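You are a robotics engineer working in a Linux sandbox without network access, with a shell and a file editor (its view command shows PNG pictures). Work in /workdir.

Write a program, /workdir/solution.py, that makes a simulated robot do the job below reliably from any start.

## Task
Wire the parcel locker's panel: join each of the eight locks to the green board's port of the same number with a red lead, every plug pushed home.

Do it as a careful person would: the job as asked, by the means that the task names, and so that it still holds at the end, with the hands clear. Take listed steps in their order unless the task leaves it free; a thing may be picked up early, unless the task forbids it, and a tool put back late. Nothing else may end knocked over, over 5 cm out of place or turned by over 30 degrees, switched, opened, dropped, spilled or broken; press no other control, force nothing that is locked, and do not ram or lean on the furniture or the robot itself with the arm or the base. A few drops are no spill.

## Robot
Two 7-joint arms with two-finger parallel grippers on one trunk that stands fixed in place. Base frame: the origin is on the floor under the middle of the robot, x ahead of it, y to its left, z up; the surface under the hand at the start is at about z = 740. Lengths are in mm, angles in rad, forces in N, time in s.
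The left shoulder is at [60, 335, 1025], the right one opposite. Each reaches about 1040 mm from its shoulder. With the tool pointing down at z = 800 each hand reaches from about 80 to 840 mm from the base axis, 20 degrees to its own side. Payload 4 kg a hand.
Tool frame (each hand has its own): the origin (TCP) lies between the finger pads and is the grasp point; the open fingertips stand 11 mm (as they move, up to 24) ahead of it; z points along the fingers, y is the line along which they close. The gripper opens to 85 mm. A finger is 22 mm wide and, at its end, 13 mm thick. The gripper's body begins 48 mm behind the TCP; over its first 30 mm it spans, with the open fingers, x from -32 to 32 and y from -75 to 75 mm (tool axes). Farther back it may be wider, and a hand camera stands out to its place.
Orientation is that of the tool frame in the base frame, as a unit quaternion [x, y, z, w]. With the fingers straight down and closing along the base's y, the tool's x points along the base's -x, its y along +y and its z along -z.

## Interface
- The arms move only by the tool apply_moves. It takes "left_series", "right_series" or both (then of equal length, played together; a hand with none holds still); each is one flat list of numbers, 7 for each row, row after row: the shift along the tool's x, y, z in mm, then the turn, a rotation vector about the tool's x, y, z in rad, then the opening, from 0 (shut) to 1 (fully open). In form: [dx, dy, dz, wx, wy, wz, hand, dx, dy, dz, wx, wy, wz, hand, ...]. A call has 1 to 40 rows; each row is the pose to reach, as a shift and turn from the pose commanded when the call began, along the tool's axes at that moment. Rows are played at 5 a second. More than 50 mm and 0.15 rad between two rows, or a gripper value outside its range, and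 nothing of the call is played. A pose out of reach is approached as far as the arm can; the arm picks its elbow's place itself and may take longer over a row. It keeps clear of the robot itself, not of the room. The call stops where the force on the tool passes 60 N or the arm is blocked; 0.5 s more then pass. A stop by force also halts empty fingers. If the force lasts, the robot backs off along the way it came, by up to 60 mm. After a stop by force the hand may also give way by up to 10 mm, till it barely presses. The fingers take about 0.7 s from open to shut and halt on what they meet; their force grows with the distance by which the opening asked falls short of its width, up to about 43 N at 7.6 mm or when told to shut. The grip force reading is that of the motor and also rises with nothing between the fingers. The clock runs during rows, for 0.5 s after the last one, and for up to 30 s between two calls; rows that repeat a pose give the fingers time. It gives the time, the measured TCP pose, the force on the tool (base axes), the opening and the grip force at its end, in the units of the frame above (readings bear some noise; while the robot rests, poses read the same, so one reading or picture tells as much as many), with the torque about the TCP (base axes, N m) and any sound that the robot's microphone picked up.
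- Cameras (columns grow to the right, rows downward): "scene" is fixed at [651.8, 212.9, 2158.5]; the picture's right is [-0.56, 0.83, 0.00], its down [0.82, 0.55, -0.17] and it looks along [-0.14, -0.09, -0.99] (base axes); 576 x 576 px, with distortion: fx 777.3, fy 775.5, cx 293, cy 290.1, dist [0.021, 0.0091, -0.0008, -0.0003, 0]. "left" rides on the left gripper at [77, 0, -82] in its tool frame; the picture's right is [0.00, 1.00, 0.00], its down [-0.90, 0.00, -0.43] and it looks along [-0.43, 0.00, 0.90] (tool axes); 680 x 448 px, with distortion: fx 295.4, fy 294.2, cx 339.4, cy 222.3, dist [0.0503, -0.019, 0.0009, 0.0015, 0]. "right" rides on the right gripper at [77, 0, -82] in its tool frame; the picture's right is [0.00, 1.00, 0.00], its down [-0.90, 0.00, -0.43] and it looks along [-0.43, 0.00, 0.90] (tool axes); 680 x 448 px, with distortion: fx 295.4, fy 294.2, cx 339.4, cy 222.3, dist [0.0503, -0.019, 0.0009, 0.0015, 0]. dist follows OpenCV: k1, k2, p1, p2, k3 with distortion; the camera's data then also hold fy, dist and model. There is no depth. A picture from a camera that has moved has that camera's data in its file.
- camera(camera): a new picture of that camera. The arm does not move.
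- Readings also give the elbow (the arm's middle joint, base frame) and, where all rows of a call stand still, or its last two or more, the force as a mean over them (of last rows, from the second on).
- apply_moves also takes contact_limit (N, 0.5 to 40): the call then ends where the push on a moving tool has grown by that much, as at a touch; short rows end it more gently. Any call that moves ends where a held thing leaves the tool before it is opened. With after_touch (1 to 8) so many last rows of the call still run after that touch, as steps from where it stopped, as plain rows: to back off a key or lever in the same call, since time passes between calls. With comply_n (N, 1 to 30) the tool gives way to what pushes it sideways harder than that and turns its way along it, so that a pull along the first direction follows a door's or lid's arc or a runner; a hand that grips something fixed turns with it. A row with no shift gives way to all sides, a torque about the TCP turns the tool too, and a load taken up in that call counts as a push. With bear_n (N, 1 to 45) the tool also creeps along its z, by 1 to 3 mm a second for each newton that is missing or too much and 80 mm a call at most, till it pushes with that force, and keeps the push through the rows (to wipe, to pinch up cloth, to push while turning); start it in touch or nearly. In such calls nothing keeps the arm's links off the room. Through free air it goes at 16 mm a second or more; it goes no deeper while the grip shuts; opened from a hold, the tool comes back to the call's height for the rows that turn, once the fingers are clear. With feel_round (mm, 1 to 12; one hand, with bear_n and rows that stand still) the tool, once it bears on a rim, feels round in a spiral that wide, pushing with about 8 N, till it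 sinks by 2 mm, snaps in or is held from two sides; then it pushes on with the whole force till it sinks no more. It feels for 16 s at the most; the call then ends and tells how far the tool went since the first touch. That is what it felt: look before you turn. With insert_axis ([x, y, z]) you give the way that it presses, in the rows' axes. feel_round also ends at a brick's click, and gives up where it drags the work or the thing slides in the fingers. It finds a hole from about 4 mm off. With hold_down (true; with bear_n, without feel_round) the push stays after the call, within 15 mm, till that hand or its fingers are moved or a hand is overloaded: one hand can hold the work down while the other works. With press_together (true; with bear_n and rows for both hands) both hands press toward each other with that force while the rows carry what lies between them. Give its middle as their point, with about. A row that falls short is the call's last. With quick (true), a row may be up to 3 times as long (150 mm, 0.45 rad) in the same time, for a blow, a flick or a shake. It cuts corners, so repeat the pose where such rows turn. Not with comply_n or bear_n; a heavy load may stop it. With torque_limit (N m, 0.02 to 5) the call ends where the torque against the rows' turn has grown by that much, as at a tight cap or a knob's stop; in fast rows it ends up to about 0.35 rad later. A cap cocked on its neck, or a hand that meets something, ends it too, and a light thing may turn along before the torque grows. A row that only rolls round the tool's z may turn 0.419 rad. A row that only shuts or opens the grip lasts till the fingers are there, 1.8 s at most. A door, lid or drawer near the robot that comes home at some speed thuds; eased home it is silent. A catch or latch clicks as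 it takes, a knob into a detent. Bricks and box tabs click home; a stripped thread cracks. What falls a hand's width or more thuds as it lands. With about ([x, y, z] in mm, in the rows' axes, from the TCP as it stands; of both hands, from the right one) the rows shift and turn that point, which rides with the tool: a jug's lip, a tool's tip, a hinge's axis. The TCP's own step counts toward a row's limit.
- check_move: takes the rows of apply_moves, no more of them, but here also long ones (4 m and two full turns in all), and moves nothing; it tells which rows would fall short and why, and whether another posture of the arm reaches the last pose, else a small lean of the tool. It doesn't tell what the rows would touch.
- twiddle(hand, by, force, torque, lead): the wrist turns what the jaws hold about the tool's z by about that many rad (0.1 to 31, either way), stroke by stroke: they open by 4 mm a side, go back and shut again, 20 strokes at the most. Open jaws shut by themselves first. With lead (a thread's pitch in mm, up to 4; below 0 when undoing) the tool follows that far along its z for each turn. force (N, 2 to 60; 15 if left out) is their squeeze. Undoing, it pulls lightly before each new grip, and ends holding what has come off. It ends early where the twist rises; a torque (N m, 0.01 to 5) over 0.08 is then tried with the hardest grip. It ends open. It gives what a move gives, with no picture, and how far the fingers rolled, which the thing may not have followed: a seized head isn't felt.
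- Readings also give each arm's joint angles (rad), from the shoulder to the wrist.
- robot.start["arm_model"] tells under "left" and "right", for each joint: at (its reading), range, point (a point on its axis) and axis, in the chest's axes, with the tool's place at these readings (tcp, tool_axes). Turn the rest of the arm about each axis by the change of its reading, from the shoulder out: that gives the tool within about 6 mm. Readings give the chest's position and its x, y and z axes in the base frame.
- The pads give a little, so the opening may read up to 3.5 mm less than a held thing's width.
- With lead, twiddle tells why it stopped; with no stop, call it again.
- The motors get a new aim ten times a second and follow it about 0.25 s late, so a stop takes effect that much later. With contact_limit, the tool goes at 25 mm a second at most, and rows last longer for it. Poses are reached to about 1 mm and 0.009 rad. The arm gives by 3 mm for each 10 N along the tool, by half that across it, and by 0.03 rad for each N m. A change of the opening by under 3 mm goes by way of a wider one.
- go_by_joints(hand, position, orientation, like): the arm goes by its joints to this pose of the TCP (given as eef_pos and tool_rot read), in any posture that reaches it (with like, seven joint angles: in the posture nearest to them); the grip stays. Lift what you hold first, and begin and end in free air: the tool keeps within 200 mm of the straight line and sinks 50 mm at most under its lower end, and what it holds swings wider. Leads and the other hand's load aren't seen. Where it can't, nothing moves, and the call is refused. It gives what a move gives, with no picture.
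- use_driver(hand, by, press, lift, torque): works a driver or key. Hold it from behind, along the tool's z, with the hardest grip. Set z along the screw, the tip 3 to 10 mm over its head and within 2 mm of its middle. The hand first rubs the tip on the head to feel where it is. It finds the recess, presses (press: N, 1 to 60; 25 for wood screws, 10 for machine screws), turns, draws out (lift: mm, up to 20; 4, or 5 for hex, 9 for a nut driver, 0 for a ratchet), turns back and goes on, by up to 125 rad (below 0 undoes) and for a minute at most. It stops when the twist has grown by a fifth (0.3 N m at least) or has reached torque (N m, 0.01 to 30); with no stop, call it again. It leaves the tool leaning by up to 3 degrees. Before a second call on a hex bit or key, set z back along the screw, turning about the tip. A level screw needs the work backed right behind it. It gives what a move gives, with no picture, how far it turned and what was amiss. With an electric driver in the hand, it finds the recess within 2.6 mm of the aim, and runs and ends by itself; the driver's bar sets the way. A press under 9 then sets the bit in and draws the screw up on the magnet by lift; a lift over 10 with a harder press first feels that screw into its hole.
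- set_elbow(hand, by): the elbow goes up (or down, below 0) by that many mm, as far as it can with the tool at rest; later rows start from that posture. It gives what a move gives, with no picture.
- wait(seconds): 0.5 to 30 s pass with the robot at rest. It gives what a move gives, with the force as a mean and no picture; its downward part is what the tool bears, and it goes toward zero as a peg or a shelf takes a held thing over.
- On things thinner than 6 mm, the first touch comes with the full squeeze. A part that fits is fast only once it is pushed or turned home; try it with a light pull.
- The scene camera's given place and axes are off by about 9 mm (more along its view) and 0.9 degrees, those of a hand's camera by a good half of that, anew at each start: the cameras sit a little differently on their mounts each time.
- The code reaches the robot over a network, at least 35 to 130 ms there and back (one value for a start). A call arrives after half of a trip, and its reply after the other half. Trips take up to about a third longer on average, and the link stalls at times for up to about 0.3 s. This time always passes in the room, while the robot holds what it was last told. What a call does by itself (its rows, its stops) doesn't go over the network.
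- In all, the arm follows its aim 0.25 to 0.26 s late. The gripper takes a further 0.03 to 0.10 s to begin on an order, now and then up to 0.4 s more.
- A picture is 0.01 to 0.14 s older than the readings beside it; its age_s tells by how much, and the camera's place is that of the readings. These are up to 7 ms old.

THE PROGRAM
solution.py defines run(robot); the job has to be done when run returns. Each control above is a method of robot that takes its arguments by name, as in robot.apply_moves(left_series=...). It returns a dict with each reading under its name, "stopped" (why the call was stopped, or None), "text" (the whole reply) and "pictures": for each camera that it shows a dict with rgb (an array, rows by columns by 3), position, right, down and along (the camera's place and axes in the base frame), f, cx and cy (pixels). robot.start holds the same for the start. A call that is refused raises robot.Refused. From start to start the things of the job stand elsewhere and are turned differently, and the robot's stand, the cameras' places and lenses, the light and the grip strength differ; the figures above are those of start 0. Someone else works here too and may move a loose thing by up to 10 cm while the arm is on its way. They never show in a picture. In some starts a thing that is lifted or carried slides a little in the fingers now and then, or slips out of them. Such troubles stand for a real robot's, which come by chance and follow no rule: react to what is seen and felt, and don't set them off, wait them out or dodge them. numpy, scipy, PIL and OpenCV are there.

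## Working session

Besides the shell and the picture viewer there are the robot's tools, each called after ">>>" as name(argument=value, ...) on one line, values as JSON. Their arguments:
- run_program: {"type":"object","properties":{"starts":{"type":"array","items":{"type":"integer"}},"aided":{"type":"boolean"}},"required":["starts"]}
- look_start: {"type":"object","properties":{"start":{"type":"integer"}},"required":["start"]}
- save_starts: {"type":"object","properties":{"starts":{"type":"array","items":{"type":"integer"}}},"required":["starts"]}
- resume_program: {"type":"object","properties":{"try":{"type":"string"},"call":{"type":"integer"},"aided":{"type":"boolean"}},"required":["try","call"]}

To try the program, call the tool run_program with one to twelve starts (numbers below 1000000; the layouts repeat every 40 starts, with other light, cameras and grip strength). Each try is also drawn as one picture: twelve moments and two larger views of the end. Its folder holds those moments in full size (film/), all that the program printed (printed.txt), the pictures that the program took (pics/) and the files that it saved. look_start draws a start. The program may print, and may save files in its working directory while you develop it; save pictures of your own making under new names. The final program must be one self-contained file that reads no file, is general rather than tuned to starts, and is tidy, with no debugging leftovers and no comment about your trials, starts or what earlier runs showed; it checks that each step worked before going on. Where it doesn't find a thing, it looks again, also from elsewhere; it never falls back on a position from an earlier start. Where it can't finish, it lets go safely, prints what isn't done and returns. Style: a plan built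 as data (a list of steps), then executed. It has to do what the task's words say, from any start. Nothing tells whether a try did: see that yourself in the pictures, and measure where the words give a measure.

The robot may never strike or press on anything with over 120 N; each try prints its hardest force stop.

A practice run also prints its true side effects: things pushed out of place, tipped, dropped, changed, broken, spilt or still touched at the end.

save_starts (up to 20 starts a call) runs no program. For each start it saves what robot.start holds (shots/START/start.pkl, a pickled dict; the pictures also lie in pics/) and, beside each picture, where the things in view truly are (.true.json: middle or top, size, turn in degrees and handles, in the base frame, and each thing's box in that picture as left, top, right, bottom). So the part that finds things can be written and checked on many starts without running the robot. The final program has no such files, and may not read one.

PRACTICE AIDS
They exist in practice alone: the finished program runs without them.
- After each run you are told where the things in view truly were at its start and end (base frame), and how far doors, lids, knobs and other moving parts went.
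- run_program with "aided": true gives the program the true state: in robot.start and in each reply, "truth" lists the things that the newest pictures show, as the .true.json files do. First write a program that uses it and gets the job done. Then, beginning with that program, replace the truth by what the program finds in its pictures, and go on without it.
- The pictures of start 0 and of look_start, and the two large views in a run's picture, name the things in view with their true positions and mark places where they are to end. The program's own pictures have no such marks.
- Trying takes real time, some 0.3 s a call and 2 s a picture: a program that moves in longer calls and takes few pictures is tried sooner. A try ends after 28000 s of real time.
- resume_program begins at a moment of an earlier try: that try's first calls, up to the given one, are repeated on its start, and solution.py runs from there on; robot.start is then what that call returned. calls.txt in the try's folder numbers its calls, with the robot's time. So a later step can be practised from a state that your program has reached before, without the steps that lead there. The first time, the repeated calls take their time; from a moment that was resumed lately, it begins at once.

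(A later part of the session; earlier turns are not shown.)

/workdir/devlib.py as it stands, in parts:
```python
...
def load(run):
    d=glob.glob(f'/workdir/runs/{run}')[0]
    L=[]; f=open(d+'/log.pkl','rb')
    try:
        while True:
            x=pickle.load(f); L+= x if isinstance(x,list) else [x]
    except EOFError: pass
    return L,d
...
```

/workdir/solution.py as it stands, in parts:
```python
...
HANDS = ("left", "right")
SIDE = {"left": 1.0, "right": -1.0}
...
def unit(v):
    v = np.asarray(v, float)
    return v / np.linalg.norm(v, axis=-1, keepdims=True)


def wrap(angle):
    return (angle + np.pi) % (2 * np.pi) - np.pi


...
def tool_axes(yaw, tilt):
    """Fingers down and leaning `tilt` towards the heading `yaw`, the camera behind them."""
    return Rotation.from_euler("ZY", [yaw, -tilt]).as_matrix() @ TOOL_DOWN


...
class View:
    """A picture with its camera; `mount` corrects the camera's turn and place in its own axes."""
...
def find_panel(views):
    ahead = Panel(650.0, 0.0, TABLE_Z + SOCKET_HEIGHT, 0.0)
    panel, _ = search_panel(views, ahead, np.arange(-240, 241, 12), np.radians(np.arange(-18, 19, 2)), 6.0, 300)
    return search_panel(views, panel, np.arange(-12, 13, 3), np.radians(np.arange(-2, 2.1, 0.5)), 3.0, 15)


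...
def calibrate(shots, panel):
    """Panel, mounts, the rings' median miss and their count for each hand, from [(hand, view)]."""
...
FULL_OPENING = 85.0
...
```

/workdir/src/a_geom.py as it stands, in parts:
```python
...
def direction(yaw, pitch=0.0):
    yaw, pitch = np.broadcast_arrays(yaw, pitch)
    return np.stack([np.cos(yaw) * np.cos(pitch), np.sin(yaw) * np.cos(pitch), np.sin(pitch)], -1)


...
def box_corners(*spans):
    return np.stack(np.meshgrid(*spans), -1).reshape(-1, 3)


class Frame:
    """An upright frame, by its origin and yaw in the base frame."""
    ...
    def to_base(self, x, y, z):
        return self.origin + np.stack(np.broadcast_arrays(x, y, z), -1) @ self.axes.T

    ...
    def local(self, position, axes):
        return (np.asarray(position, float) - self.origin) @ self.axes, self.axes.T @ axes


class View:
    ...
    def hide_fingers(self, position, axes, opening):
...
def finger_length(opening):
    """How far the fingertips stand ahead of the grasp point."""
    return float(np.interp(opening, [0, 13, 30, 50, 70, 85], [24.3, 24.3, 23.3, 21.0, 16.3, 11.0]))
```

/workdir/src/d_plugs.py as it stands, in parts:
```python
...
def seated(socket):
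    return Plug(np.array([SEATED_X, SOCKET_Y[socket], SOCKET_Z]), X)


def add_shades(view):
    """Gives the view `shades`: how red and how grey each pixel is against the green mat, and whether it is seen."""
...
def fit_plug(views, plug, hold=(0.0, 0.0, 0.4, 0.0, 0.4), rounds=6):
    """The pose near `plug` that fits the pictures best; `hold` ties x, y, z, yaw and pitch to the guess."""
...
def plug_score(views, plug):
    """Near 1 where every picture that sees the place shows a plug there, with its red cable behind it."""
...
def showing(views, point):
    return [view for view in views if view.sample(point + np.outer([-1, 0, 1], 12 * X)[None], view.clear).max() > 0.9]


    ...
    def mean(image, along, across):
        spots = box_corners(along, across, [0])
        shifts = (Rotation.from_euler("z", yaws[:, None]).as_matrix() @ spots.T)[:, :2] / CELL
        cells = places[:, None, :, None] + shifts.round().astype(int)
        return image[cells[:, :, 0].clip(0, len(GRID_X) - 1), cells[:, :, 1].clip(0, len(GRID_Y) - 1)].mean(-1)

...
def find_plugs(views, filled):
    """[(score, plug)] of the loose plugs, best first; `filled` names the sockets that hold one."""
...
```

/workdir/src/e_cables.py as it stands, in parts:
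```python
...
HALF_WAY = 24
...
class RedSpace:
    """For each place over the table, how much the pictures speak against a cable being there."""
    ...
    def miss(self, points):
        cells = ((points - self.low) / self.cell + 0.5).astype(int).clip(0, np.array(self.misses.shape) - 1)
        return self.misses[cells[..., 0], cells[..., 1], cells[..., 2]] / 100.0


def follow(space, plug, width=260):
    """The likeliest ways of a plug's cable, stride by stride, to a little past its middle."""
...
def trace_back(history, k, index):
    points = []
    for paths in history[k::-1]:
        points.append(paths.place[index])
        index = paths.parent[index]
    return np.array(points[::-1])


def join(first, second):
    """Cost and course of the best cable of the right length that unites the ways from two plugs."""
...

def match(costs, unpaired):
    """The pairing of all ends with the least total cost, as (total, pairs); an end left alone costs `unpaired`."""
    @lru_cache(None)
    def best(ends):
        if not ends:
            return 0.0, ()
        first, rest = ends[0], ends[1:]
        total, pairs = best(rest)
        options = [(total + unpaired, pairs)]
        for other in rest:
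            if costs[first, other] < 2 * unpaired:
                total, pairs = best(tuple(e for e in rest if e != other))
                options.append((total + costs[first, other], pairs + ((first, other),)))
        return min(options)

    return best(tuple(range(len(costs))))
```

```bash
cd /workdir; cat > src/c_arms.py <<'EOF'


# ---------------------------------------------------------------- moving

SHOULDER = np.array([60.0, 335.0, 1025.0])
UPPER_ARM, FOREARM, WRIST_TO_TCP = 421.0, 314.0, 310.0


class Arms:
    """Absolute moves of both hands, in `frame`, on top of the robot's relative rows."""

    def __init__(self, robot):
        self.robot, self.reply = robot, robot.start
        self.frame = Frame()
        self.heard = ""
        self.commanded = {hand: self.reading(hand) for hand in HANDS}
        self.grip = {hand: min(self.opening(hand), FULL_OPENING) for hand in HANDS}
        self.mount = {hand: np.zeros(6) for hand in HANDS}
        self.lens = {hand: (robot.start["pictures"][hand]["position"] - position) @ axes
                     for hand, (position, axes) in self.commanded.items()}

    def reading(self, hand):
        return (np.array(self.reply[hand + "_eef_pos"], float),
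                Rotation.from_quat(self.reply[hand + "_tool_rot"]).as_matrix())

    def pose(self, hand):
        return self.frame.local(*self.reading(hand))

    def aim(self, hand):
        return self.frame.local(*self.commanded[hand])

    def opening(self, hand):
        return float(self.reply[hand + "_opening"])

    def force(self, hand):
        return np.array(self.reply[hand + "_wrist_force"], float) @ self.frame.axes

    def listen(self, reply):
        self.heard += " " + str(reply.get("heard") or "")
        return reply

    def look(self, hand):
        view = View(self.listen(self.robot.camera(camera=hand))["pictures"][hand], self.mount[hand], self.frame)
        view.hide_fingers(*self.pose(hand), self.opening(hand))
        return view

    def eye(self, hand, x, y, z, yaw=0.0, tilt=0.0):
        """The waypoint that puts the open hand's camera at a place; the angles are in degrees."""
        axes = tool_axes(np.radians(yaw), np.radians(tilt))
        return np.array([x, y, z], float) - axes @ self.lens[hand], axes, FULL_OPENING

    def strain(self, hand, position, axes):
        """Zero for an easy pose; grows as the arm nears its full stretch or its wrist straightens."""
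        tool = self.frame.axes @ axes[:, 2]
        span = self.frame.to_base(*position) - WRIST_TO_TCP * tool - SHOULDER * [1, SIDE[hand], 1]
        length = np.linalg.norm(span)
        bend = np.arccos(np.clip((length ** 2 + FOREARM ** 2 - UPPER_ARM ** 2) / (2 * length * FOREARM), -1, 1))
        forearm = direction(np.arctan2(span[1], span[0]), np.arcsin(span[2] / length) - bend)
        wrist = np.arccos(np.clip(forearm @ tool, -1, 1)) * (1 if tool[:2] @ unit(span[:2]) < np.hypot(*forearm[:2]) else -1)
        return max(0.0, (length - 690) / 15) ** 2 + max(0.0, (0.35 - wrist) / 0.1) ** 2

    def samples(self, hand, waypoints, step):
        """Poses and openings, one a row, through waypoints (position, axes, opening); None keeps a value."""
        (position, axes), grip = self.commanded[hand], self.grip[hand]
        out = []
        for to_position, to_axes, to_grip in waypoints:
            to_position = position if to_position is None else self.frame.to_base(*to_position)
            to_axes = axes if to_axes is None else self.frame.axes @ to_axes
            grip = grip if to_grip is None else to_grip
            turn = Rotation.from_matrix(axes.T @ to_axes).as_rotvec()
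            count = int(np.ceil(max(np.linalg.norm(to_position - position) / step,
                                    np.linalg.norm(turn) / min(0.13, step / 200), 1e-3)))
            for k in np.arange(1, count + 1) / count:
                out.append((position + k * (to_position - position),
                            axes @ Rotation.from_rotvec(k * turn).as_matrix(), grip))
            position, axes = to_position, to_axes
        return out

    def move(self, paths, step=45.0, **options):
        """Plays {hand: waypoints}; returns why the robot stopped early, or None."""
        samples = {hand: self.samples(hand, waypoints, step) for hand, waypoints in paths.items()}
        length = max(len(s) for s in samples.values())
        samples = {hand: s + s[-1:] * (length - len(s)) for hand, s in samples.items()}
        for first in range(0, length, 40):
            series = {}
            for hand, poses in samples.items():
                position, axes = self.commanded[hand]
                rows = [[*axes.T @ (p - position), *Rotation.from_matrix(axes.T @ a).as_rotvec(), g / FULL_OPENING]
                        for p, a, g in poses[first:first + 40]]
                series[hand + "_series"] = [float(x) for x in np.ravel(rows)]
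            self.reply = self.listen(self.robot.apply_moves(**series, **options))
            stopped = self.reply["stopped"] or ("out of reach" if "out of reach" in self.reply["text"] else None)
            for hand, poses in samples.items():
                position, axes, self.grip[hand] = poses[first:first + 40][-1]
                at, turned = self.reading(hand)
                if np.linalg.norm(at - position) > 15 or Rotation.from_matrix(axes.T @ turned).magnitude() > 0.08:
                    stopped = stopped or "fell short"
                self.commanded[hand] = (position, axes)
            if stopped:
                self.commanded.update({hand: self.reading(hand) for hand in samples})
                return stopped
        return None

    def unwind(self, hand, waypoint):
        """Goes to a waypoint in free air by the joints, into the posture with the elbow up and the wrist unflipped."""
        position, axes, _ = waypoint
        like = np.array([-0.1, 0.6, -0.4, 1.6, 0.3, 1.0, 2.5])
        try:
            self.reply = self.listen(self.robot.go_by_joints(
                hand=hand, position=self.frame.to_base(*position).tolist(),
                orientation=Rotation.from_matrix(self.frame.axes @ axes).as_quat().tolist(), like=like.tolist()))
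        except self.robot.Refused:
            return False
        self.commanded[hand] = self.reading(hand)
        return True

    def twisted(self, hand):
        joints = self.reply[hand + "_joint angles"]
        return joints[1] < -0.1 or joints[5] < 0.05 or abs(joints[0]) > 1.7 or abs(joints[4]) > 2.0
EOF
cat > src/f_scene.py <<'EOF'


# ---------------------------------------------------------------- what lies on the bench

End = namedtuple("End", "plug socket")
Lead = namedtuple("Lead", "ends course cost margin")
UNTRACED, UNPAIRED, MEMORY = 60.0, 37.0, 14.0


def socket_miss(space, socket):
    """How much the pictures speak against a cable that leaves this socket's plug."""
    start = seated(socket).middle + TAIL * X
    ways = direction(*np.meshgrid(np.radians(np.arange(168, 193, 6)), np.radians([-8, 0, 8]))).reshape(-1, 1, 3)
    shifts = box_corners([0], [-1, 0, 1], [-1.5, 0.5])[:, None, None]
    return space.miss(start + shifts + np.arange(4, 19, 2)[:, None] * ways).mean(-1).min()


def change(a, b):
    """Grows from 0 to 1 with the way that a plug would have gone from pose a to pose b."""
    way = np.linalg.norm(a.middle - b.middle) + 15 * np.linalg.norm(a.axis - b.axis)
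    return min(1.0, np.log1p((way / 6) ** 2) / 6)


class Scene:
    """The plugs, loose or in sockets, and which two of them belong to one lead."""

    def __init__(self, views, filled, earlier):
        self.views = views
        space = RedSpace(views, [])
        self.filled = {s for s in SOCKET_Y if socket_miss(space, s) < (0.75 if s in filled else 0.12)}
        self.ends = ([End(seated(s), s) for s in SOCKET_Y if s in self.filled]
                     + [End(plug, None) for plug in find_plugs(views, self.filled)])
        space = RedSpace(views, [end.plug for end in self.ends])
        ways = [follow(space, end.plug) for end in self.ends]
        count = len(self.ends)
        traced, courses = np.full((count, count), UNTRACED), {}
        for i in range(count):
            for j in range(i + 1, count):
                cost, courses[i, j] = join(ways[i], ways[j])
                traced[i, j] = traced[j, i] = min(cost, UNTRACED)
        pairs, self.regret = match(traced + (self.recall(earlier) if earlier else self.as_coiled()), UNPAIRED)
        self.leads = []
        for i, j in pairs:
            rivals = np.delete(self.regret[i], [i, j])
            self.leads.append(Lead((i, j), courses[i, j] if traced[i, j] < UNTRACED else None, traced[i, j],
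                                   rivals.min(initial=UNTRACED)))
        self.courses = {}
        for lead in self.leads:
            if lead.course is not None:
                self.courses.update({lead.ends[0]: lead.course, lead.ends[1]: lead.course[::-1]})
        for i, way in enumerate(ways):
            self.courses.setdefault(i, trace_back(way, HALF_WAY, 0))

    def as_coiled(self):
        """Costs that favour pairs which lie side by side, as the ends of an unused lead do."""
        middles, axes = (np.reshape([end.plug[k] for end in self.ends], (-1, 3)) for k in range(2))
        gaps = middles[:, None] - middles
        along = (gaps * (axes[:, None] + axes)).sum(-1) / 2
        return np.minimum(5.0, ((np.linalg.norm(gaps, axis=-1) - 47) / 25) ** 2 + (along / 15) ** 2)

    def recall(self, earlier):
        """Costs that favour the earlier scene's pairs, as far as their plugs can be told again."""
        moved = 0.5 * MEMORY * np.reshape([[change(a.plug, b.plug) for b in earlier.ends] for a in self.ends],
                                          (len(self.ends), len(earlier.ends)))
        before = np.minimum(0.4 * earlier.regret, MEMORY)
        half = (moved[:, :, None] + before).min(1, initial=MEMORY)
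        return (half[:, None] + moved).min(-1, initial=MEMORY)

    def at(self, socket):
        return next((i for i, end in enumerate(self.ends) if end.socket == socket), None)

    def lead_of(self, index):
        return next((lead for lead in self.leads if index in lead.ends), None)

    def partner(self, index):
        lead = self.lead_of(index)
        return None if lead is None else sum(lead.ends) - index

    def wired(self, number):
        lock, port = self.at(("lock", number)), self.at(("port", number))
        return lock is not None and port is not None and self.partner(lock) == port

    def clutter(self, index):
        """Points (x, y, z, radius) on all cables and plugs but this plug and the start of its cable."""
        parts = [np.empty((0, 4))]
        for i, end in enumerate(self.ends):
            course = self.courses[i][2 * (i == index):HALF_WAY + 1]
            points = np.vstack([course[:-1] + k * np.diff(course, axis=0) for k in (0, 1 / 3, 2 / 3)])
            parts.append(np.c_[points, np.full(len(points), 2.0)])
            if i != index:
                parts.append(plug_points(end.plug))
        return np.vstack(parts)


def plug_points(plug):
    along = np.array([-20.0, -16, -9, -5, 0, 5, 9, 16, 21])
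    return np.c_[plug.middle + along[:, None] * plug.axis, np.where(abs(along) < BODY, PLUG_RADIUS + 0.3, 3.0)]
EOF
python3 - <<'EOF'
s=open('/workdir/src/e_cables.py').read()
a=s.index('def match(')
s=s[:a]+'''def match(costs, unpaired):
    """The pairs of the cheapest pairing of all ends, and for any two ends what it would add to pair them."""
    @lru_cache(None)
    def best(ends):
        if not ends:
            return 0.0, ()
        first, rest = ends[0], ends[1:]
        total, pairs = best(rest)
        options = [(total + unpaired, pairs)]
        for k, other in enumerate(rest):
            if costs[first, other] < 2 * unpaired:
                total, pairs = best(rest[:k] + rest[k + 1:])
                options.append((total + costs[first, other], pairs + ((first, other),)))
        return min(options)

    ends = tuple(range(len(costs)))
    total, pairs = best(ends)
    regret = np.full(costs.shape, np.inf)
    for i in ends:
        for j in ends[i + 1:]:
            regret[i, j] = regret[j, i] = costs[i, j] + best(tuple(e for e in ends if e not in (i, j)))[0] - total
    return pairs, regret
'''
open('/workdir/src/e_cables.py','w').write(s)
EOF
cat > src/g_grasp.py <<'EOF'


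# ---------------------------------------------------------------- choosing a grasp

Grasp = namedtuple("Grasp", "cost hand yaw tilt shift side opening")
FINGER_HALF_WIDTH, FINGER_THICKNESS, PLUG_WIDTH = 11.0, 13.0, 13.0
GRIP_SHIFT = -5.0

# Low and high corners of what the hand must not touch: the locks, their hasps, the printer and the rack.
FURNITURE = np.array([[(0, -395, -50), (300, 395, 81)], [(12, -395, -50), (300, 395, 98)],
                      [(-198, 438, -50), (-74, 900, 79)], [(-228, -900, -50), (-52, -474, 85)]], float)


def hand_points(opening):
    """Points on the outside of the gripper, in the tool frame."""
    half, tip = opening / 2, finger_length(opening)
    rings = [(11, half + 13, tip), (12, half + 17, tip - 20), (20, half + 26, tip - 45), (20, 58, -38),
             (22, 70, -50), (32, 45, -52), (32, 72, -70), (45, 45, -85)]
    return np.vstack([box_corners([-x, 0, x], [-y, 0, y], [z]) for x, y, z in rings])


def furniture_gap(position, axes, opening):
    points = (position + hand_points(opening) @ axes.T)[:, None]
    return np.maximum(FURNITURE[:, 0] - points, points - FURNITURE[:, 1]).max(-1).min()


def heading_of(plug):
    return float(np.arctan2(plug.axis[1], plug.axis[0]))


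def grasp_pose(plug, grasp):
    """The tool's pose with the fingertips beside the plug, their lower edge level with its underside."""
    axes = tool_axes(grasp.yaw, grasp.tilt)
    tips = plug.middle + grasp.shift * plug.axis + grasp.side * axes[:, 1]
    tips[2] += FINGER_HALF_WIDTH * np.sin(grasp.tilt) - PLUG_RADIUS
    return tips - finger_length(PLUG_WIDTH) * axes[:, 2], axes


def finger_cost(plug, clutter, yaw, shift, side, opening):
    """Risk that the fingers land on something or pinch it with the plug; the last three may be arrays."""
    shift, side, half = (np.asarray(a, float)[..., None] for a in (shift, side, np.asarray(opening) / 2))
    points = np.vstack([plug_points(plug), clutter])
    own, radius = np.arange(len(points)) < len(points) - len(clutter), points[:, 3]
    offsets = points[:, :3] - plug.middle
    ahead, left = direction(yaw), direction(yaw + np.pi / 2)
    along = abs(offsets @ ahead - shift * (plug.axis @ ahead)) - FINGER_HALF_WIDTH - radius
    across = abs(offsets @ left - shift * (plug.axis @ left) - side)
    height = offsets[:, 2]
    outer = half + FINGER_THICKNESS + 0.5 * np.clip(height - 15, 0, 30)
    gap = np.maximum(along, np.maximum(half - across, across - outer) - radius)
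    weight = np.where(radius > 2.5, 7.0, np.where(height > 12, 1.5, 4.0)) * (height > -PLUG_RADIUS - radius - 1)
    landing = weight * np.clip((3.0 - gap) / 3.0, 0, 1.5) ** 2
    between = ~own * (across < half + radius) * np.clip((2.0 - along) / 3.0, 0, 1) * (height > -PLUG_RADIUS - radius - 1)
    pinching = between * np.where(height > 9, 1.5, np.where(radius > 2.5, 25.0, 10.0))
    return landing.max(-1) + pinching.max(-1)


def plan_grasp(arms, plug, clutter, socket):
    """The least risky way for one hand to take this plug and, if a socket is named, to put it in there."""
    clutter = clutter[np.linalg.norm(clutter[:, :2] - plug.middle[:2], axis=1) < 65]
    shifts, sides, openings = box_corners([-10.0, -7.5, GRIP_SHIFT, -2.5], [-6.0, -4, -2, 0, 2, 4, 6], [18.0, 21, 25, 30, 36]).T
    plain = 0.06 * (shifts - GRIP_SHIFT) ** 2 + 0.08 * abs(sides) + 0.03 * abs(openings - 25)
    options = []
    for turn in np.radians([0, -12, 12, -24, 24]):
        yaw = heading_of(plug) + turn
        costs = plain + finger_cost(plug, clutter, yaw, shifts, sides, openings) + 12 * turn ** 2
        k = costs.argmin()
        for hand in HANDS:
            outward = wrap(SIDE[hand] * yaw - 1.9) + 1.9
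            for tilt in np.radians([6, 10, 15, 20]):
                grasp = Grasp(0.0, hand, SIDE[hand] * outward, tilt, shifts[k], sides[k], openings[k])
                poses = [grasp_pose(plug, grasp)]
                if socket:
                    poses.append(grasp_pose(seated(socket), grasp._replace(yaw=0.0, side=0.0)))
                cost = costs[k] + 25 * (tilt - 0.1) ** 2 + max(0.0, (-0.55 - outward) / 0.2) ** 2 + 0.5 * max(0.0, outward - 1.2)
                for position, axes in poses:
                    cost += arms.strain(hand, position, axes) + max(0.0, (-SIDE[hand] * position[1] + 20) / 90) ** 2
                    cost += max(0.0, (5 - furniture_gap(position, axes, grasp.opening)) / 2) ** 2
                options.append(grasp._replace(cost=cost))
    return min(options)
EOF
cat > src/h_job.py <<'EOF'


# ---------------------------------------------------------------- the job

# Camera places (x, y, z, yaw, tilt) of the left hand; the right hand's are mirrored.
CALIBRATION_VIEWS = [(-190, 220, 200, 0, 18), (-125, 130, 200, 40, 10), (-140, 290, 200, -30, 10), (-110, 250, 215, 0, -3)]
# Camera places (x, left y, right y, z, tilt) of both hands.
SURVEY_VIEWS = [(-300, 330, -110, 300, -3), (-300, 110, -330, 300, -3), (-172, 110, -330, 230, 0), (-172, 330, -110, 230, 0)]
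CARRY_Z = 62.0
HOVER = 70.0


class Trouble(Exception):
    """A step did not work; the message says what was noticed."""


class Job:
    def __init__(self, robot):
        self.arms = Arms(robot)
        self.scene = None
        self.filled = set()
        self.holding = None

    # -- looking

    def find_bench(self):
        arms = self.arms
        panel, score = find_panel([View(arms.robot.start["pictures"][hand]) for hand in HANDS])
        shots = []
        for k, (x, y, z, yaw, tilt) in enumerate(CALIBRATION_VIEWS):
            arms.frame = panel
            places = {hand: arms.eye(hand, x, SIDE[hand] * y, z, SIDE[hand] * yaw, tilt) for hand in HANDS}
            if k == 0:
                for hand in HANDS:
                    if arms.twisted(hand):
                        arms.unwind(hand, arms.eye(hand, -250, SIDE[hand] * 260, 380))
            arms.move({hand: [place] for hand, place in places.items()})
            arms.frame = Frame()
            shots += [(hand, arms.look(hand)) for hand in HANDS]
        found = calibrate(shots, panel)
        if found is None:
            raise Trouble("the panel was not found")
        arms.frame, arms.mount = found

    def survey(self):
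        arms, views = self.arms, []
        for x, left, right, z, tilt in SURVEY_VIEWS:
            arms.move({"left": [arms.eye("left", x, left, z, 0, tilt)], "right": [arms.eye("right", x, right, z, 0, tilt)]})
            views += [add_shades(arms.look(hand)) for hand in HANDS]
        self.scene = Scene(views, self.filled, self.scene)
        self.filled = set(self.scene.filled)

    # -- handling plugs

    def take(self, index, grasp):
        """Grips a plug and returns its tip in the tool frame."""
        arms, hand, plug = self.arms, grasp.hand, self.scene.ends[index].plug
        other = HANDS[hand == "left"]
        position, axes = grasp_pose(plug, grasp)
        above = position * [1, 1, 0] + Z * (position[2] + HOVER)
        path = [((arms.aim(hand)[0] + above) / 2 * [1, 1, 0] + Z * 150, tool_axes(grasp.yaw / 2, grasp.tilt / 2), grasp.opening),
                (above, axes, None)]
        if arms.move({hand: path, other: [arms.eye(other, -260, SIDE[other] * 370, 290)]}):
            raise Trouble("the plug is out of reach")
        close = add_shades(arms.look(hand))
        seen = fit_plug([close], plug, hold=(0, 0, 200, 0, 200))
        if plug_score([close], seen) < 0.4 or np.linalg.norm(seen.middle - plug.middle) > 5:
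            raise Trouble("the plug has moved")
        plug = fit_plug(showing(self.scene.views, plug.middle) + [close, close], plug)
        position, axes = grasp_pose(plug, grasp)
        position = position + (arms.aim(hand)[0] - arms.pose(hand)[0]) * [0.5, 0.5, 0]
        arms.move({hand: [(position + 22 * Z, axes, None)]}, step=25)
        lying = plug.middle[2] < 8.5
        arms.move({hand: [(position - (5 if lying else 0) * Z, axes, None)]}, step=4, contact_limit=5)
        self.holding = hand
        arms.move({hand: [(None, None, 0.0)] * 3})
        position, axes = arms.pose(hand)
        if abs(arms.opening(hand) - PLUG_WIDTH) > 1.5:
            raise Trouble("the fingers did not get the plug alone")
        ahead = unit(np.cross(axes[:, 1], Z))
        pitch = 0.0 if lying else np.arcsin(plug.axis[2]) + 0.02
        middle = plug.middle + Z * (PLUG_RADIUS - plug.middle[2]) * lying
        along = np.cos(pitch) * ahead + np.sin(pitch) * Z
        return Plug((middle - position) @ axes * [1, 0, 1], along @ axes)

    def let_go(self, opening=22.0):
        arms, hand = self.arms, self.holding
        position = arms.aim(hand)[0]
        arms.move({hand: [(None, None, opening)] * 3 + [(position * [1, 1, 0] + 125 * Z, None, None)]}, step=30)
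        self.holding = None

    def insert(self, held, socket):
        arms, hand = self.arms, self.holding
        axes = tool_axes(0.0, -np.arcsin(held.axis[2]) * -1.0)
        tip = held.middle + TIP * held.axis

        def at(x, z=SOCKET_Z):
            return np.array([x, SOCKET_Y[socket], z]) - axes @ tip

        start = arms.aim(hand)[0]
        high = at(-25, CARRY_Z)
        raised = np.array([min(start[0], high[0] - 10), start[1], high[2]])
        arms.heard = ""
        if arms.move({hand: [(start + 12 * Z, None, None), (raised, None, None)]}, step=20):
            raise Trouble("the plug could not be lifted")
        arms.look(hand)
        if arms.move({hand: [(high, axes, None), (at(-12), None, None), (at(-4), None, None)]}, step=25):
            raise Trouble("the plug did not get to the socket")
        position, turned = arms.pose(hand)
        error = position + turned @ tip - (at(-4) + axes @ tip)
        arms.move({hand: [(at(-3) - error * [0, 1, 1], None, None)]})
        arms.look(hand)
        arms.move({hand: [(at(26) - error * [0, 1, 1], None, None)]}, step=2, contact_limit=18)
        position, turned = arms.pose(hand)
        if "snap" not in arms.heard:
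            arms.look(hand)
            arms.move({hand: [(at(-20), axes, None)]}, step=10)
            raise Trouble("the plug did not snap home")
        arms.move({hand: [(position - 0.5 * X, axes, None)]})
        self.let_go()

    def put_down(self):
        arms, hand = self.arms, self.holding
        position, axes = arms.aim(hand)
        if position[2] > 45:
            arms.move({hand: [(np.array([-110.0, position[1], position[2]]), None, None)]}, step=25)
            arms.move({hand: [(np.array([-110.0, position[1], 22.0]), None, None)]}, step=5, contact_limit=5)
        self.let_go(26.0)

    # -- deciding

    def moves(self, number):
        """[(cost, end, socket, grasp)] of the plug moves that bring this lock's wiring on."""
        scene, arms = self.scene, self.arms
        sockets = [("lock", number), ("port", number)]
        out = []
        for socket, other in (sockets, sockets[::-1]):
            if scene.at(socket) is not None:
                continue
            if scene.at(other) is not None:
                index = scene.partner(scene.at(other))
                if index is not None and scene.ends[index].socket is None:
                    grasp = plan_grasp(arms, scene.ends[index].plug, scene.clutter(index), socket)
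                    out.append((grasp.cost - 12, index, socket, grasp))
                continue
            free = [lead for lead in scene.leads if all(scene.ends[i].socket is None for i in lead.ends)]
            free.sort(key=lambda lead: -sum(scene.ends[i].plug.middle[1] for i in lead.ends))
            open_locks = [n for n in LOCK_Y if scene.at(("lock", n)) is None and scene.at(("port", n)) is None]
            for rank, lead in enumerate(free):
                if abs(rank - open_locks.index(number)) > 1:
                    continue
                for index, later in (lead.ends, lead.ends[::-1]):
                    first, second = scene.ends[index].plug, scene.ends[later].plug
                    grasp = plan_grasp(arms, first, scene.clutter(index), socket)
                    apart = SOCKET_Y[socket] - second.middle[1]
                    cost = (grasp.cost + 0.4 * plan_grasp(arms, second, scene.clutter(later), other).cost
                            + 5 * abs(rank - open_locks.index(number)) + max(0.0, (170 - abs(apart)) / 40) ** 2
                            + 4 * (apart * (first.middle[1] - second.middle[1]) < 0)
                            + abs(first.middle[1] + second.middle[1]) / 120)
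                    out.append((cost, index, socket, grasp))
        return out

    def wire(self, *numbers):
        for _ in range(6 * len(numbers)):
            moves = [move for n in numbers for move in self.moves(n)]
            if not moves:
                break
            _, index, socket, grasp = min(moves)
            self.act(index, socket, grasp)
            self.survey()

    def act(self, index, socket, grasp):
        try:
            self.insert(self.take(index, grasp), socket)
            self.filled.add(socket)
            self.scene.ends[index] = End(seated(socket), socket)
        except Trouble as trouble:
            self.note(trouble)
            if self.holding:
                self.put_down()

    def note(self, trouble):
        pass

    def park(self):
        self.arms.move({hand: [self.arms.eye(hand, -280, SIDE[hand] * 280, 340)] for hand in HANDS})


PLAN = [("find_bench",), ("survey",), ("wire", 4, 5), ("wire", 3, 6), ("wire", 2, 7), ("wire", 1, 8), ("park",)]


def run(robot):
    job = Job(robot)
    for name, *arguments in PLAN:
        getattr(job, name)(*arguments)
    missing = [n for n in LOCK_Y if not job.scene.wired(n)]
    print(f"Not wired: locks {missing}." if missing else "All eight locks are wired.")
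EOF
cat > dev.py <<'EOF'


import pickle, time, os, traceback
np.set_printoptions(precision=1, suppress=True, linewidth=250)
_f=open('dev.txt','a'); _n=[0]; _calls=[0]
def D(*a): print(*a,file=_f,flush=True)
def _dump(x):
    with open('log.pkl','ab') as f: pickle.dump(x,f)
_listen=Arms.listen
def _li(self,reply):
    _calls[0]+=1; self._last=reply; return _listen(self,reply)
Arms.listen=_li
_move=Arms.move
def _m(self,paths,*aa,**k):
    r=_move(self,paths,*aa,**k)
    if len(paths)==1 or r:
      for h in paths:
        p,a=self.pose(h); q,b=self.aim(h)
        D(f"  c{_calls[0]} t={self.reply['time']} {h[0]}",p,'e',(p-q),'r',(1000*Rotation.from_matrix(a@b.T).as_rotvec()).round().astype(int),'F',self.force(h),'o',self.opening(h),self.reply[h+'_grasp_force'],(r or '')[:60],*(['q',np.round(self.reply[h+'_joint angles'],1)] if r and 'contact' not in r and 'touch' not in r else []))
    extra=[l for l in self.reply['text'].split('\n') if not l.startswith(('left_','right_','chest','time','left joints','right joints','stopped in row'))]
    if extra: D('   >>',extra)
    return r
Arms.move=_m
_unw=Arms.unwind
def _u(self,h,w):
    q=self.reply[h+'_joint angles']; r=_unw(self,h,w); D('unwind',h,r,np.round(q,1),np.round(self.reply[h+'_joint angles'],1),self.reply['time']); return r
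Arms.unwind=_u
_look=Arms.look
def _l(self,h,*a,**k):
    v=_look(self,h,*a,**k); p=dict(self._last['pictures'][h]); p['rgb']=cv2.imencode('.png',np.asarray(p['rgb']),[cv2.IMWRITE_PNG_COMPRESSION,1])[1]
    _dump(dict(kind='pic',n=_n[0],call=_calls[0],hand=h,picture=p,mount=self.mount[h],frame=self.frame.values,reply={k:x for k,x in self.reply.items() if k!='pictures'}))
    v.n=_n[0]; _n[0]+=1
    if self.grip[h]<80: D('  pic',v.n,h)
    return v
Arms.look=_l
_si=Scene.__init__; _ns=[0]
def _s(self,views,filled,earlier,*a,**k):
    t=time.time(); _si(self,views,filled,earlier,*a,**k)
    nm=lambda i:(self.ends[i].socket[0][0].upper()+str(self.ends[i].socket[1])) if self.ends[i].socket else '%d(%.0f,%.0f,%.0f|%.0f)'%(i,*self.ends[i].plug.middle,np.degrees(heading_of(self.ends[i].plug)))
    D(f'SCENE {_ns[0]} c{_calls[0]} pics {views[0].n}..{views[-1].n} ends {len(self.ends)} dt {time.time()-t:.0f}','FILLDIFF %s'%(set(filled)^self.filled) if set(filled)!=self.filled else '',' ; '.join(f'{nm(l.ends[0])}-{nm(l.ends[1])} {l.cost:.0f}/{l.margin:.0f}' for l in self.leads))
    _dump(dict(kind='scene',k=_ns[0],pics=[v.n for v in views],filled=set(filled),ends=[(tuple(e.plug),e.socket) for e in self.ends],leads=[tuple(l) for l in self.leads],regret=self.regret,courses=self.courses)); _ns[0]+=1
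Scene.__init__=_s
_take=Job.take
def _t(self,index,g,*a,**k):
    p=self.scene.ends[index].plug
    D(f'TAKE c{_calls[0]} {index}',p.middle,'hd %.0f pitch %.0f'%(np.degrees(heading_of(p)),np.degrees(np.arcsin(p.axis[2]))),'cost %.1f %s yaw %.0f tilt %.0f shift %.1f side %.0f open %.0f'%(g.cost,g.hand,np.degrees(g.yaw),np.degrees(g.tilt),g.shift,g.side,g.opening))
    return _take(self,index,g,*a,**k)
Job.take=_t
_ins=Job.insert
def _i(self,held,socket,*a,**k):
    D('INSERT',socket,held.middle,(held.axis*100)); _dump(dict(kind='held',held=tuple(held),socket=socket,next=_n[0])); return _ins(self,held,socket,*a,**k)
Job.insert=_i
_ti=Trouble.__init__
def _tr(self,*a): D('TROUBLE',f'c{_calls[0]}',*a); _ti(self,*a)
Trouble.__init__=_tr
_run=run
def run(robot):
    t=time.time()
    try: _run(robot)
    except BaseException: D(traceback.format_exc()); raise
    D('END real',round(time.time()-t))
EOF
cat > build.sh <<'EOF'
cd /workdir; cat src/*.py dev.py $1 > solution.py; python3 -m py_compile solution.py && echo built
EOF
sh build.sh
cat > t3.py <<'EOF'
exec(open('devlib.py').read())
class R: pass
for run in ['007_start5','007_start22']:
    V,F,L=views(run); V=[add_shades(v) for v in V[8:14]]
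    t=time.time(); S=Scene(V,set(),None); print(time.time()-t,S.filled,[(l.ends,round(l.cost),round(l.margin)) for l in S.leads])
    r=R(); r.start=pickle.load(open(f"shots/{run.split('start')[1]}/start.pkl",'rb')); J=Job(r); J.arms.frame=F; J.scene=S
    t=time.time(); M=sorted(J.moves(4)+J.moves(5)); print(time.time()-t)
    for m in M[:5]: print(round(m[0],1),S.ends[m[1]].plug.middle,m[2],np.array([m[3].cost,*m[3][2:]]),m[3].hand)
    print(np.array([plan_grasp(J.arms,e.plug,S.clutter(i),None).cost for i,e in enumerate(S.ends)]))
S2=Scene(V,set(),S); print([(l.ends,round(l.cost),round(l.margin)) for l in S2.leads])
EOF
python3 t3.py
```

```text
built
12.069342374801636 set() [((13, 15), 11, 10), ((12, 14), 11, 10), ((7, 8), 13, 60), ((5, 6), 16, 60), ((4, 9), 22, 60), ((2, 11), 15, 60), ((1, 3), 19, 60), ((0, 10), 16, 60)]
4.37052845954895
3.1 [-66.58 100.7    6.59] ('lock', 4) [ 0.14 -0.08  0.17 -5.    0.   25.  ] left
6.1 [-57.73  55.07   6.67] ('port', 4) [ 0.14  0.04  0.17 -5.    0.   25.  ] left
7.2 [-57.73  55.07   6.67] ('lock', 5) [ 0.83  0.04  0.17 -5.    0.   25.  ] right
9.1 [-57.73  55.07   6.67] ('port', 5) [ 0.31  0.04  0.17 -5.    0.   25.  ] left
10.5 [-124.73  130.16    7.26] ('port', 4) [ 2.81  0.15  0.17 -2.5   2.   21.  ] left
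[ 0.    2.65  0.    0.12 13.46  0.    0.18  0.    0.    1.47  0.1  11.69 15.87  0.   15.87  0.  ]
11.86496639251709 set() [((11, 15), 15, 49), ((10, 13), 17, 60), ((9, 12), 17, 49), ((6, 14), 18, 60), ((5, 7), 23, 60), ((4, 8), 8, 60), ((2, 3), 17, 60), ((0, 1), 21, 60)]
5.091555595397949
1.4 [-72.27  72.05   6.76] ('lock', 4) [ 0.14  0.17  0.17 -5.    0.   25.  ] left
1.6 [-109.82  -82.68    7.18] ('lock', 5) [ 0.14  0.26  0.17 -5.    0.   25.  ] right
6.7 [-64.27  25.64   6.72] ('lock', 5) [ 0.38  0.17  0.17 -5.    0.   25.  ] right
6.7 [-130.19  -31.2     7.11] ('lock', 4) [ 0.65  0.27  0.17 -5.    0.   25.  ] left
7.9 [-130.19  -31.2     7.11] ('port', 5) [ 0.14  0.27  0.17 -5.    0.   25.  ] right
[10.   10.29  0.    5.83  0.    0.03  0.    0.19  0.24  6.54  0.    0.    6.54 25.45  0.    0.  ]
[((11, 15), 15, 57), ((10, 13), 17, 60), ((9, 12), 17, 57), ((6, 14), 18, 60), ((5, 7), 23, 60), ((4, 8), 8, 60), ((2, 3), 17, 60), ((0, 1), 21, 60)]
```

>>> run_program(starts=[1,22])

```text
start 1: the program ran to its end; ended at 1049 s after 507 calls; force stops 0; side effects: none; picture: runs/008_start1/film.png
truly, at the start (base frame, mm): lock lead middle [559.0, 354.0, 743.0]; barrel plug middle [677.0, 353.0, 746.0], turned -102.0 degrees; barrel plug middle [667.0, 307.0, 746.0], turned -102.0 degrees; lock lead middle [465.0, 188.0, 743.0]; barrel plug middle [563.0, 254.0, 746.0], turned -68.0 degrees; barrel plug middle [581.0, 210.0, 746.0], turned -68.0 degrees; lock lead middle [427.0, 49.0, 743.0]; barrel plug middle [540.0, 82.0, 746.0], turned -85.0 degrees; barrel plug middle [544.0, 36.0, 746.0], turned -85.0 degrees; lock lead middle [506.0, 107.0, 744.0]; barrel plug middle [621.0, 128.0, 746.0], turned -94.0 degrees; barrel plug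 middle [618.0, 81.0, 746.0], turned -94.0 degrees; lock lead middle [560.0, -8.0, 743.0]; barrel plug middle [678.0, -17.0, 746.0], turned -109.0 degrees; barrel plug middle [663.0, -61.0, 746.0], turned -109.0 degrees; lock lead middle [569.0, -179.0, 743.0]
truly, at the end (base frame, mm): lock lead middle [614.0, 171.0, 761.0]; barrel plug middle [717.0, 279.0, 776.0], turned -90.0 degrees; barrel plug middle [717.0, 65.0, 776.0], turned -90.0 degrees; lock lead middle [620.0, 221.0, 759.0]; barrel plug middle [717.0, 341.0, 776.0], turned -90.0 degrees; barrel plug middle [717.0, 99.0, 776.0], turned -91.0 degrees; lock lead middle [603.0, 99.0, 752.0]; barrel plug middle [688.0, 180.0, 747.0], turned -44.0 degrees; barrel plug middle [716.0, -2.0, 776.0], turned -92.0 degrees; lock lead middle [643.0, 98.0, 770.0]; barrel plug middle [714.0, 217.0, 776.0], turned -91.0 degrees; barrel plug middle [717.0, 31.0, 776.0], turned -90.0 degrees; lock lead middle [608.0, -120.0, 758.0]; barrel plug middle [717.0, -37.0, 776.0], turned -90.0 degrees; barrel plug middle [716.0, -195.0, 776.0], turned -91.0 degrees; lock lead middle [627.0, -135.0, 768.0]
Not wired: locks [3, 4, 6].

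start 22: the program ran to its end; ended at 1198 s after 612 calls; force stops 0; side effects: none; picture: runs/008_start22/film.png
truly, at the start (base frame, mm): lock lead middle [558.0, 229.0, 743.0]; barrel plug middle [664.0, 280.0, 746.0], turned -76.0 degrees; barrel plug middle [676.0, 235.0, 746.0], turned -76.0 degrees; lock lead middle [449.0, 39.0, 743.0]; barrel plug middle [562.0, 69.0, 746.0], turned -87.0 degrees; barrel plug middle [565.0, 22.0, 746.0], turned -87.0 degrees; lock lead middle [564.0, 41.0, 744.0]; barrel plug middle [686.0, 42.0, 746.0], turned -124.0 degrees; barrel plug middle [660.0, 3.0, 746.0], turned -124.0 degrees; lock lead middle [550.0, -90.0, 743.0]; barrel plug middle [660.0, -47.0, 746.0], turned -81.0 degrees; barrel plug middle [668.0, -94.0, 746.0], turned -80.0 degrees; lock lead middle [501.0, -209.0, 744.0]; barrel plug middle [601.0, -151.0, 746.0], turned -75.0 degrees; barrel plug middle [621.0, -202.0, 747.0], turned -75.0 degrees; lock lead middle [516.0, -234.0, 744.0]
truly, at the end (base frame, mm): lock lead middle [618.0, 115.0, 770.0]; barrel plug middle [716.0, 241.0, 775.0], turned -90.0 degrees; barrel plug middle [717.0, -1.0, 776.0], turned -90.0 degrees; lock lead middle [615.0, 67.0, 758.0]; barrel plug middle [717.0, 179.0, 776.0], turned -90.0 degrees; barrel plug middle [717.0, -35.0, 776.0], turned -90.0 degrees; lock lead middle [616.0, 6.0, 759.0]; barrel plug middle [717.0, 117.0, 776.0], turned -90.0 degrees; barrel plug middle [717.0, -69.0, 776.0], turned -91.0 degrees; lock lead middle [623.0, 37.0, 771.0]; barrel plug middle [654.0, 195.0, 747.0], turned 141.0 degrees; barrel plug middle [717.0, -102.0, 776.0], turned -92.0 degrees; lock lead middle [609.0, -216.0, 756.0];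 barrel plug middle [717.0, -137.0, 776.0], turned -90.0 degrees; barrel plug middle [717.0, -295.0, 776.0], turned -90.0 degrees; lock lead middle [564.0, -183.0, 746.0]
Not wired: locks [4, 8].
```

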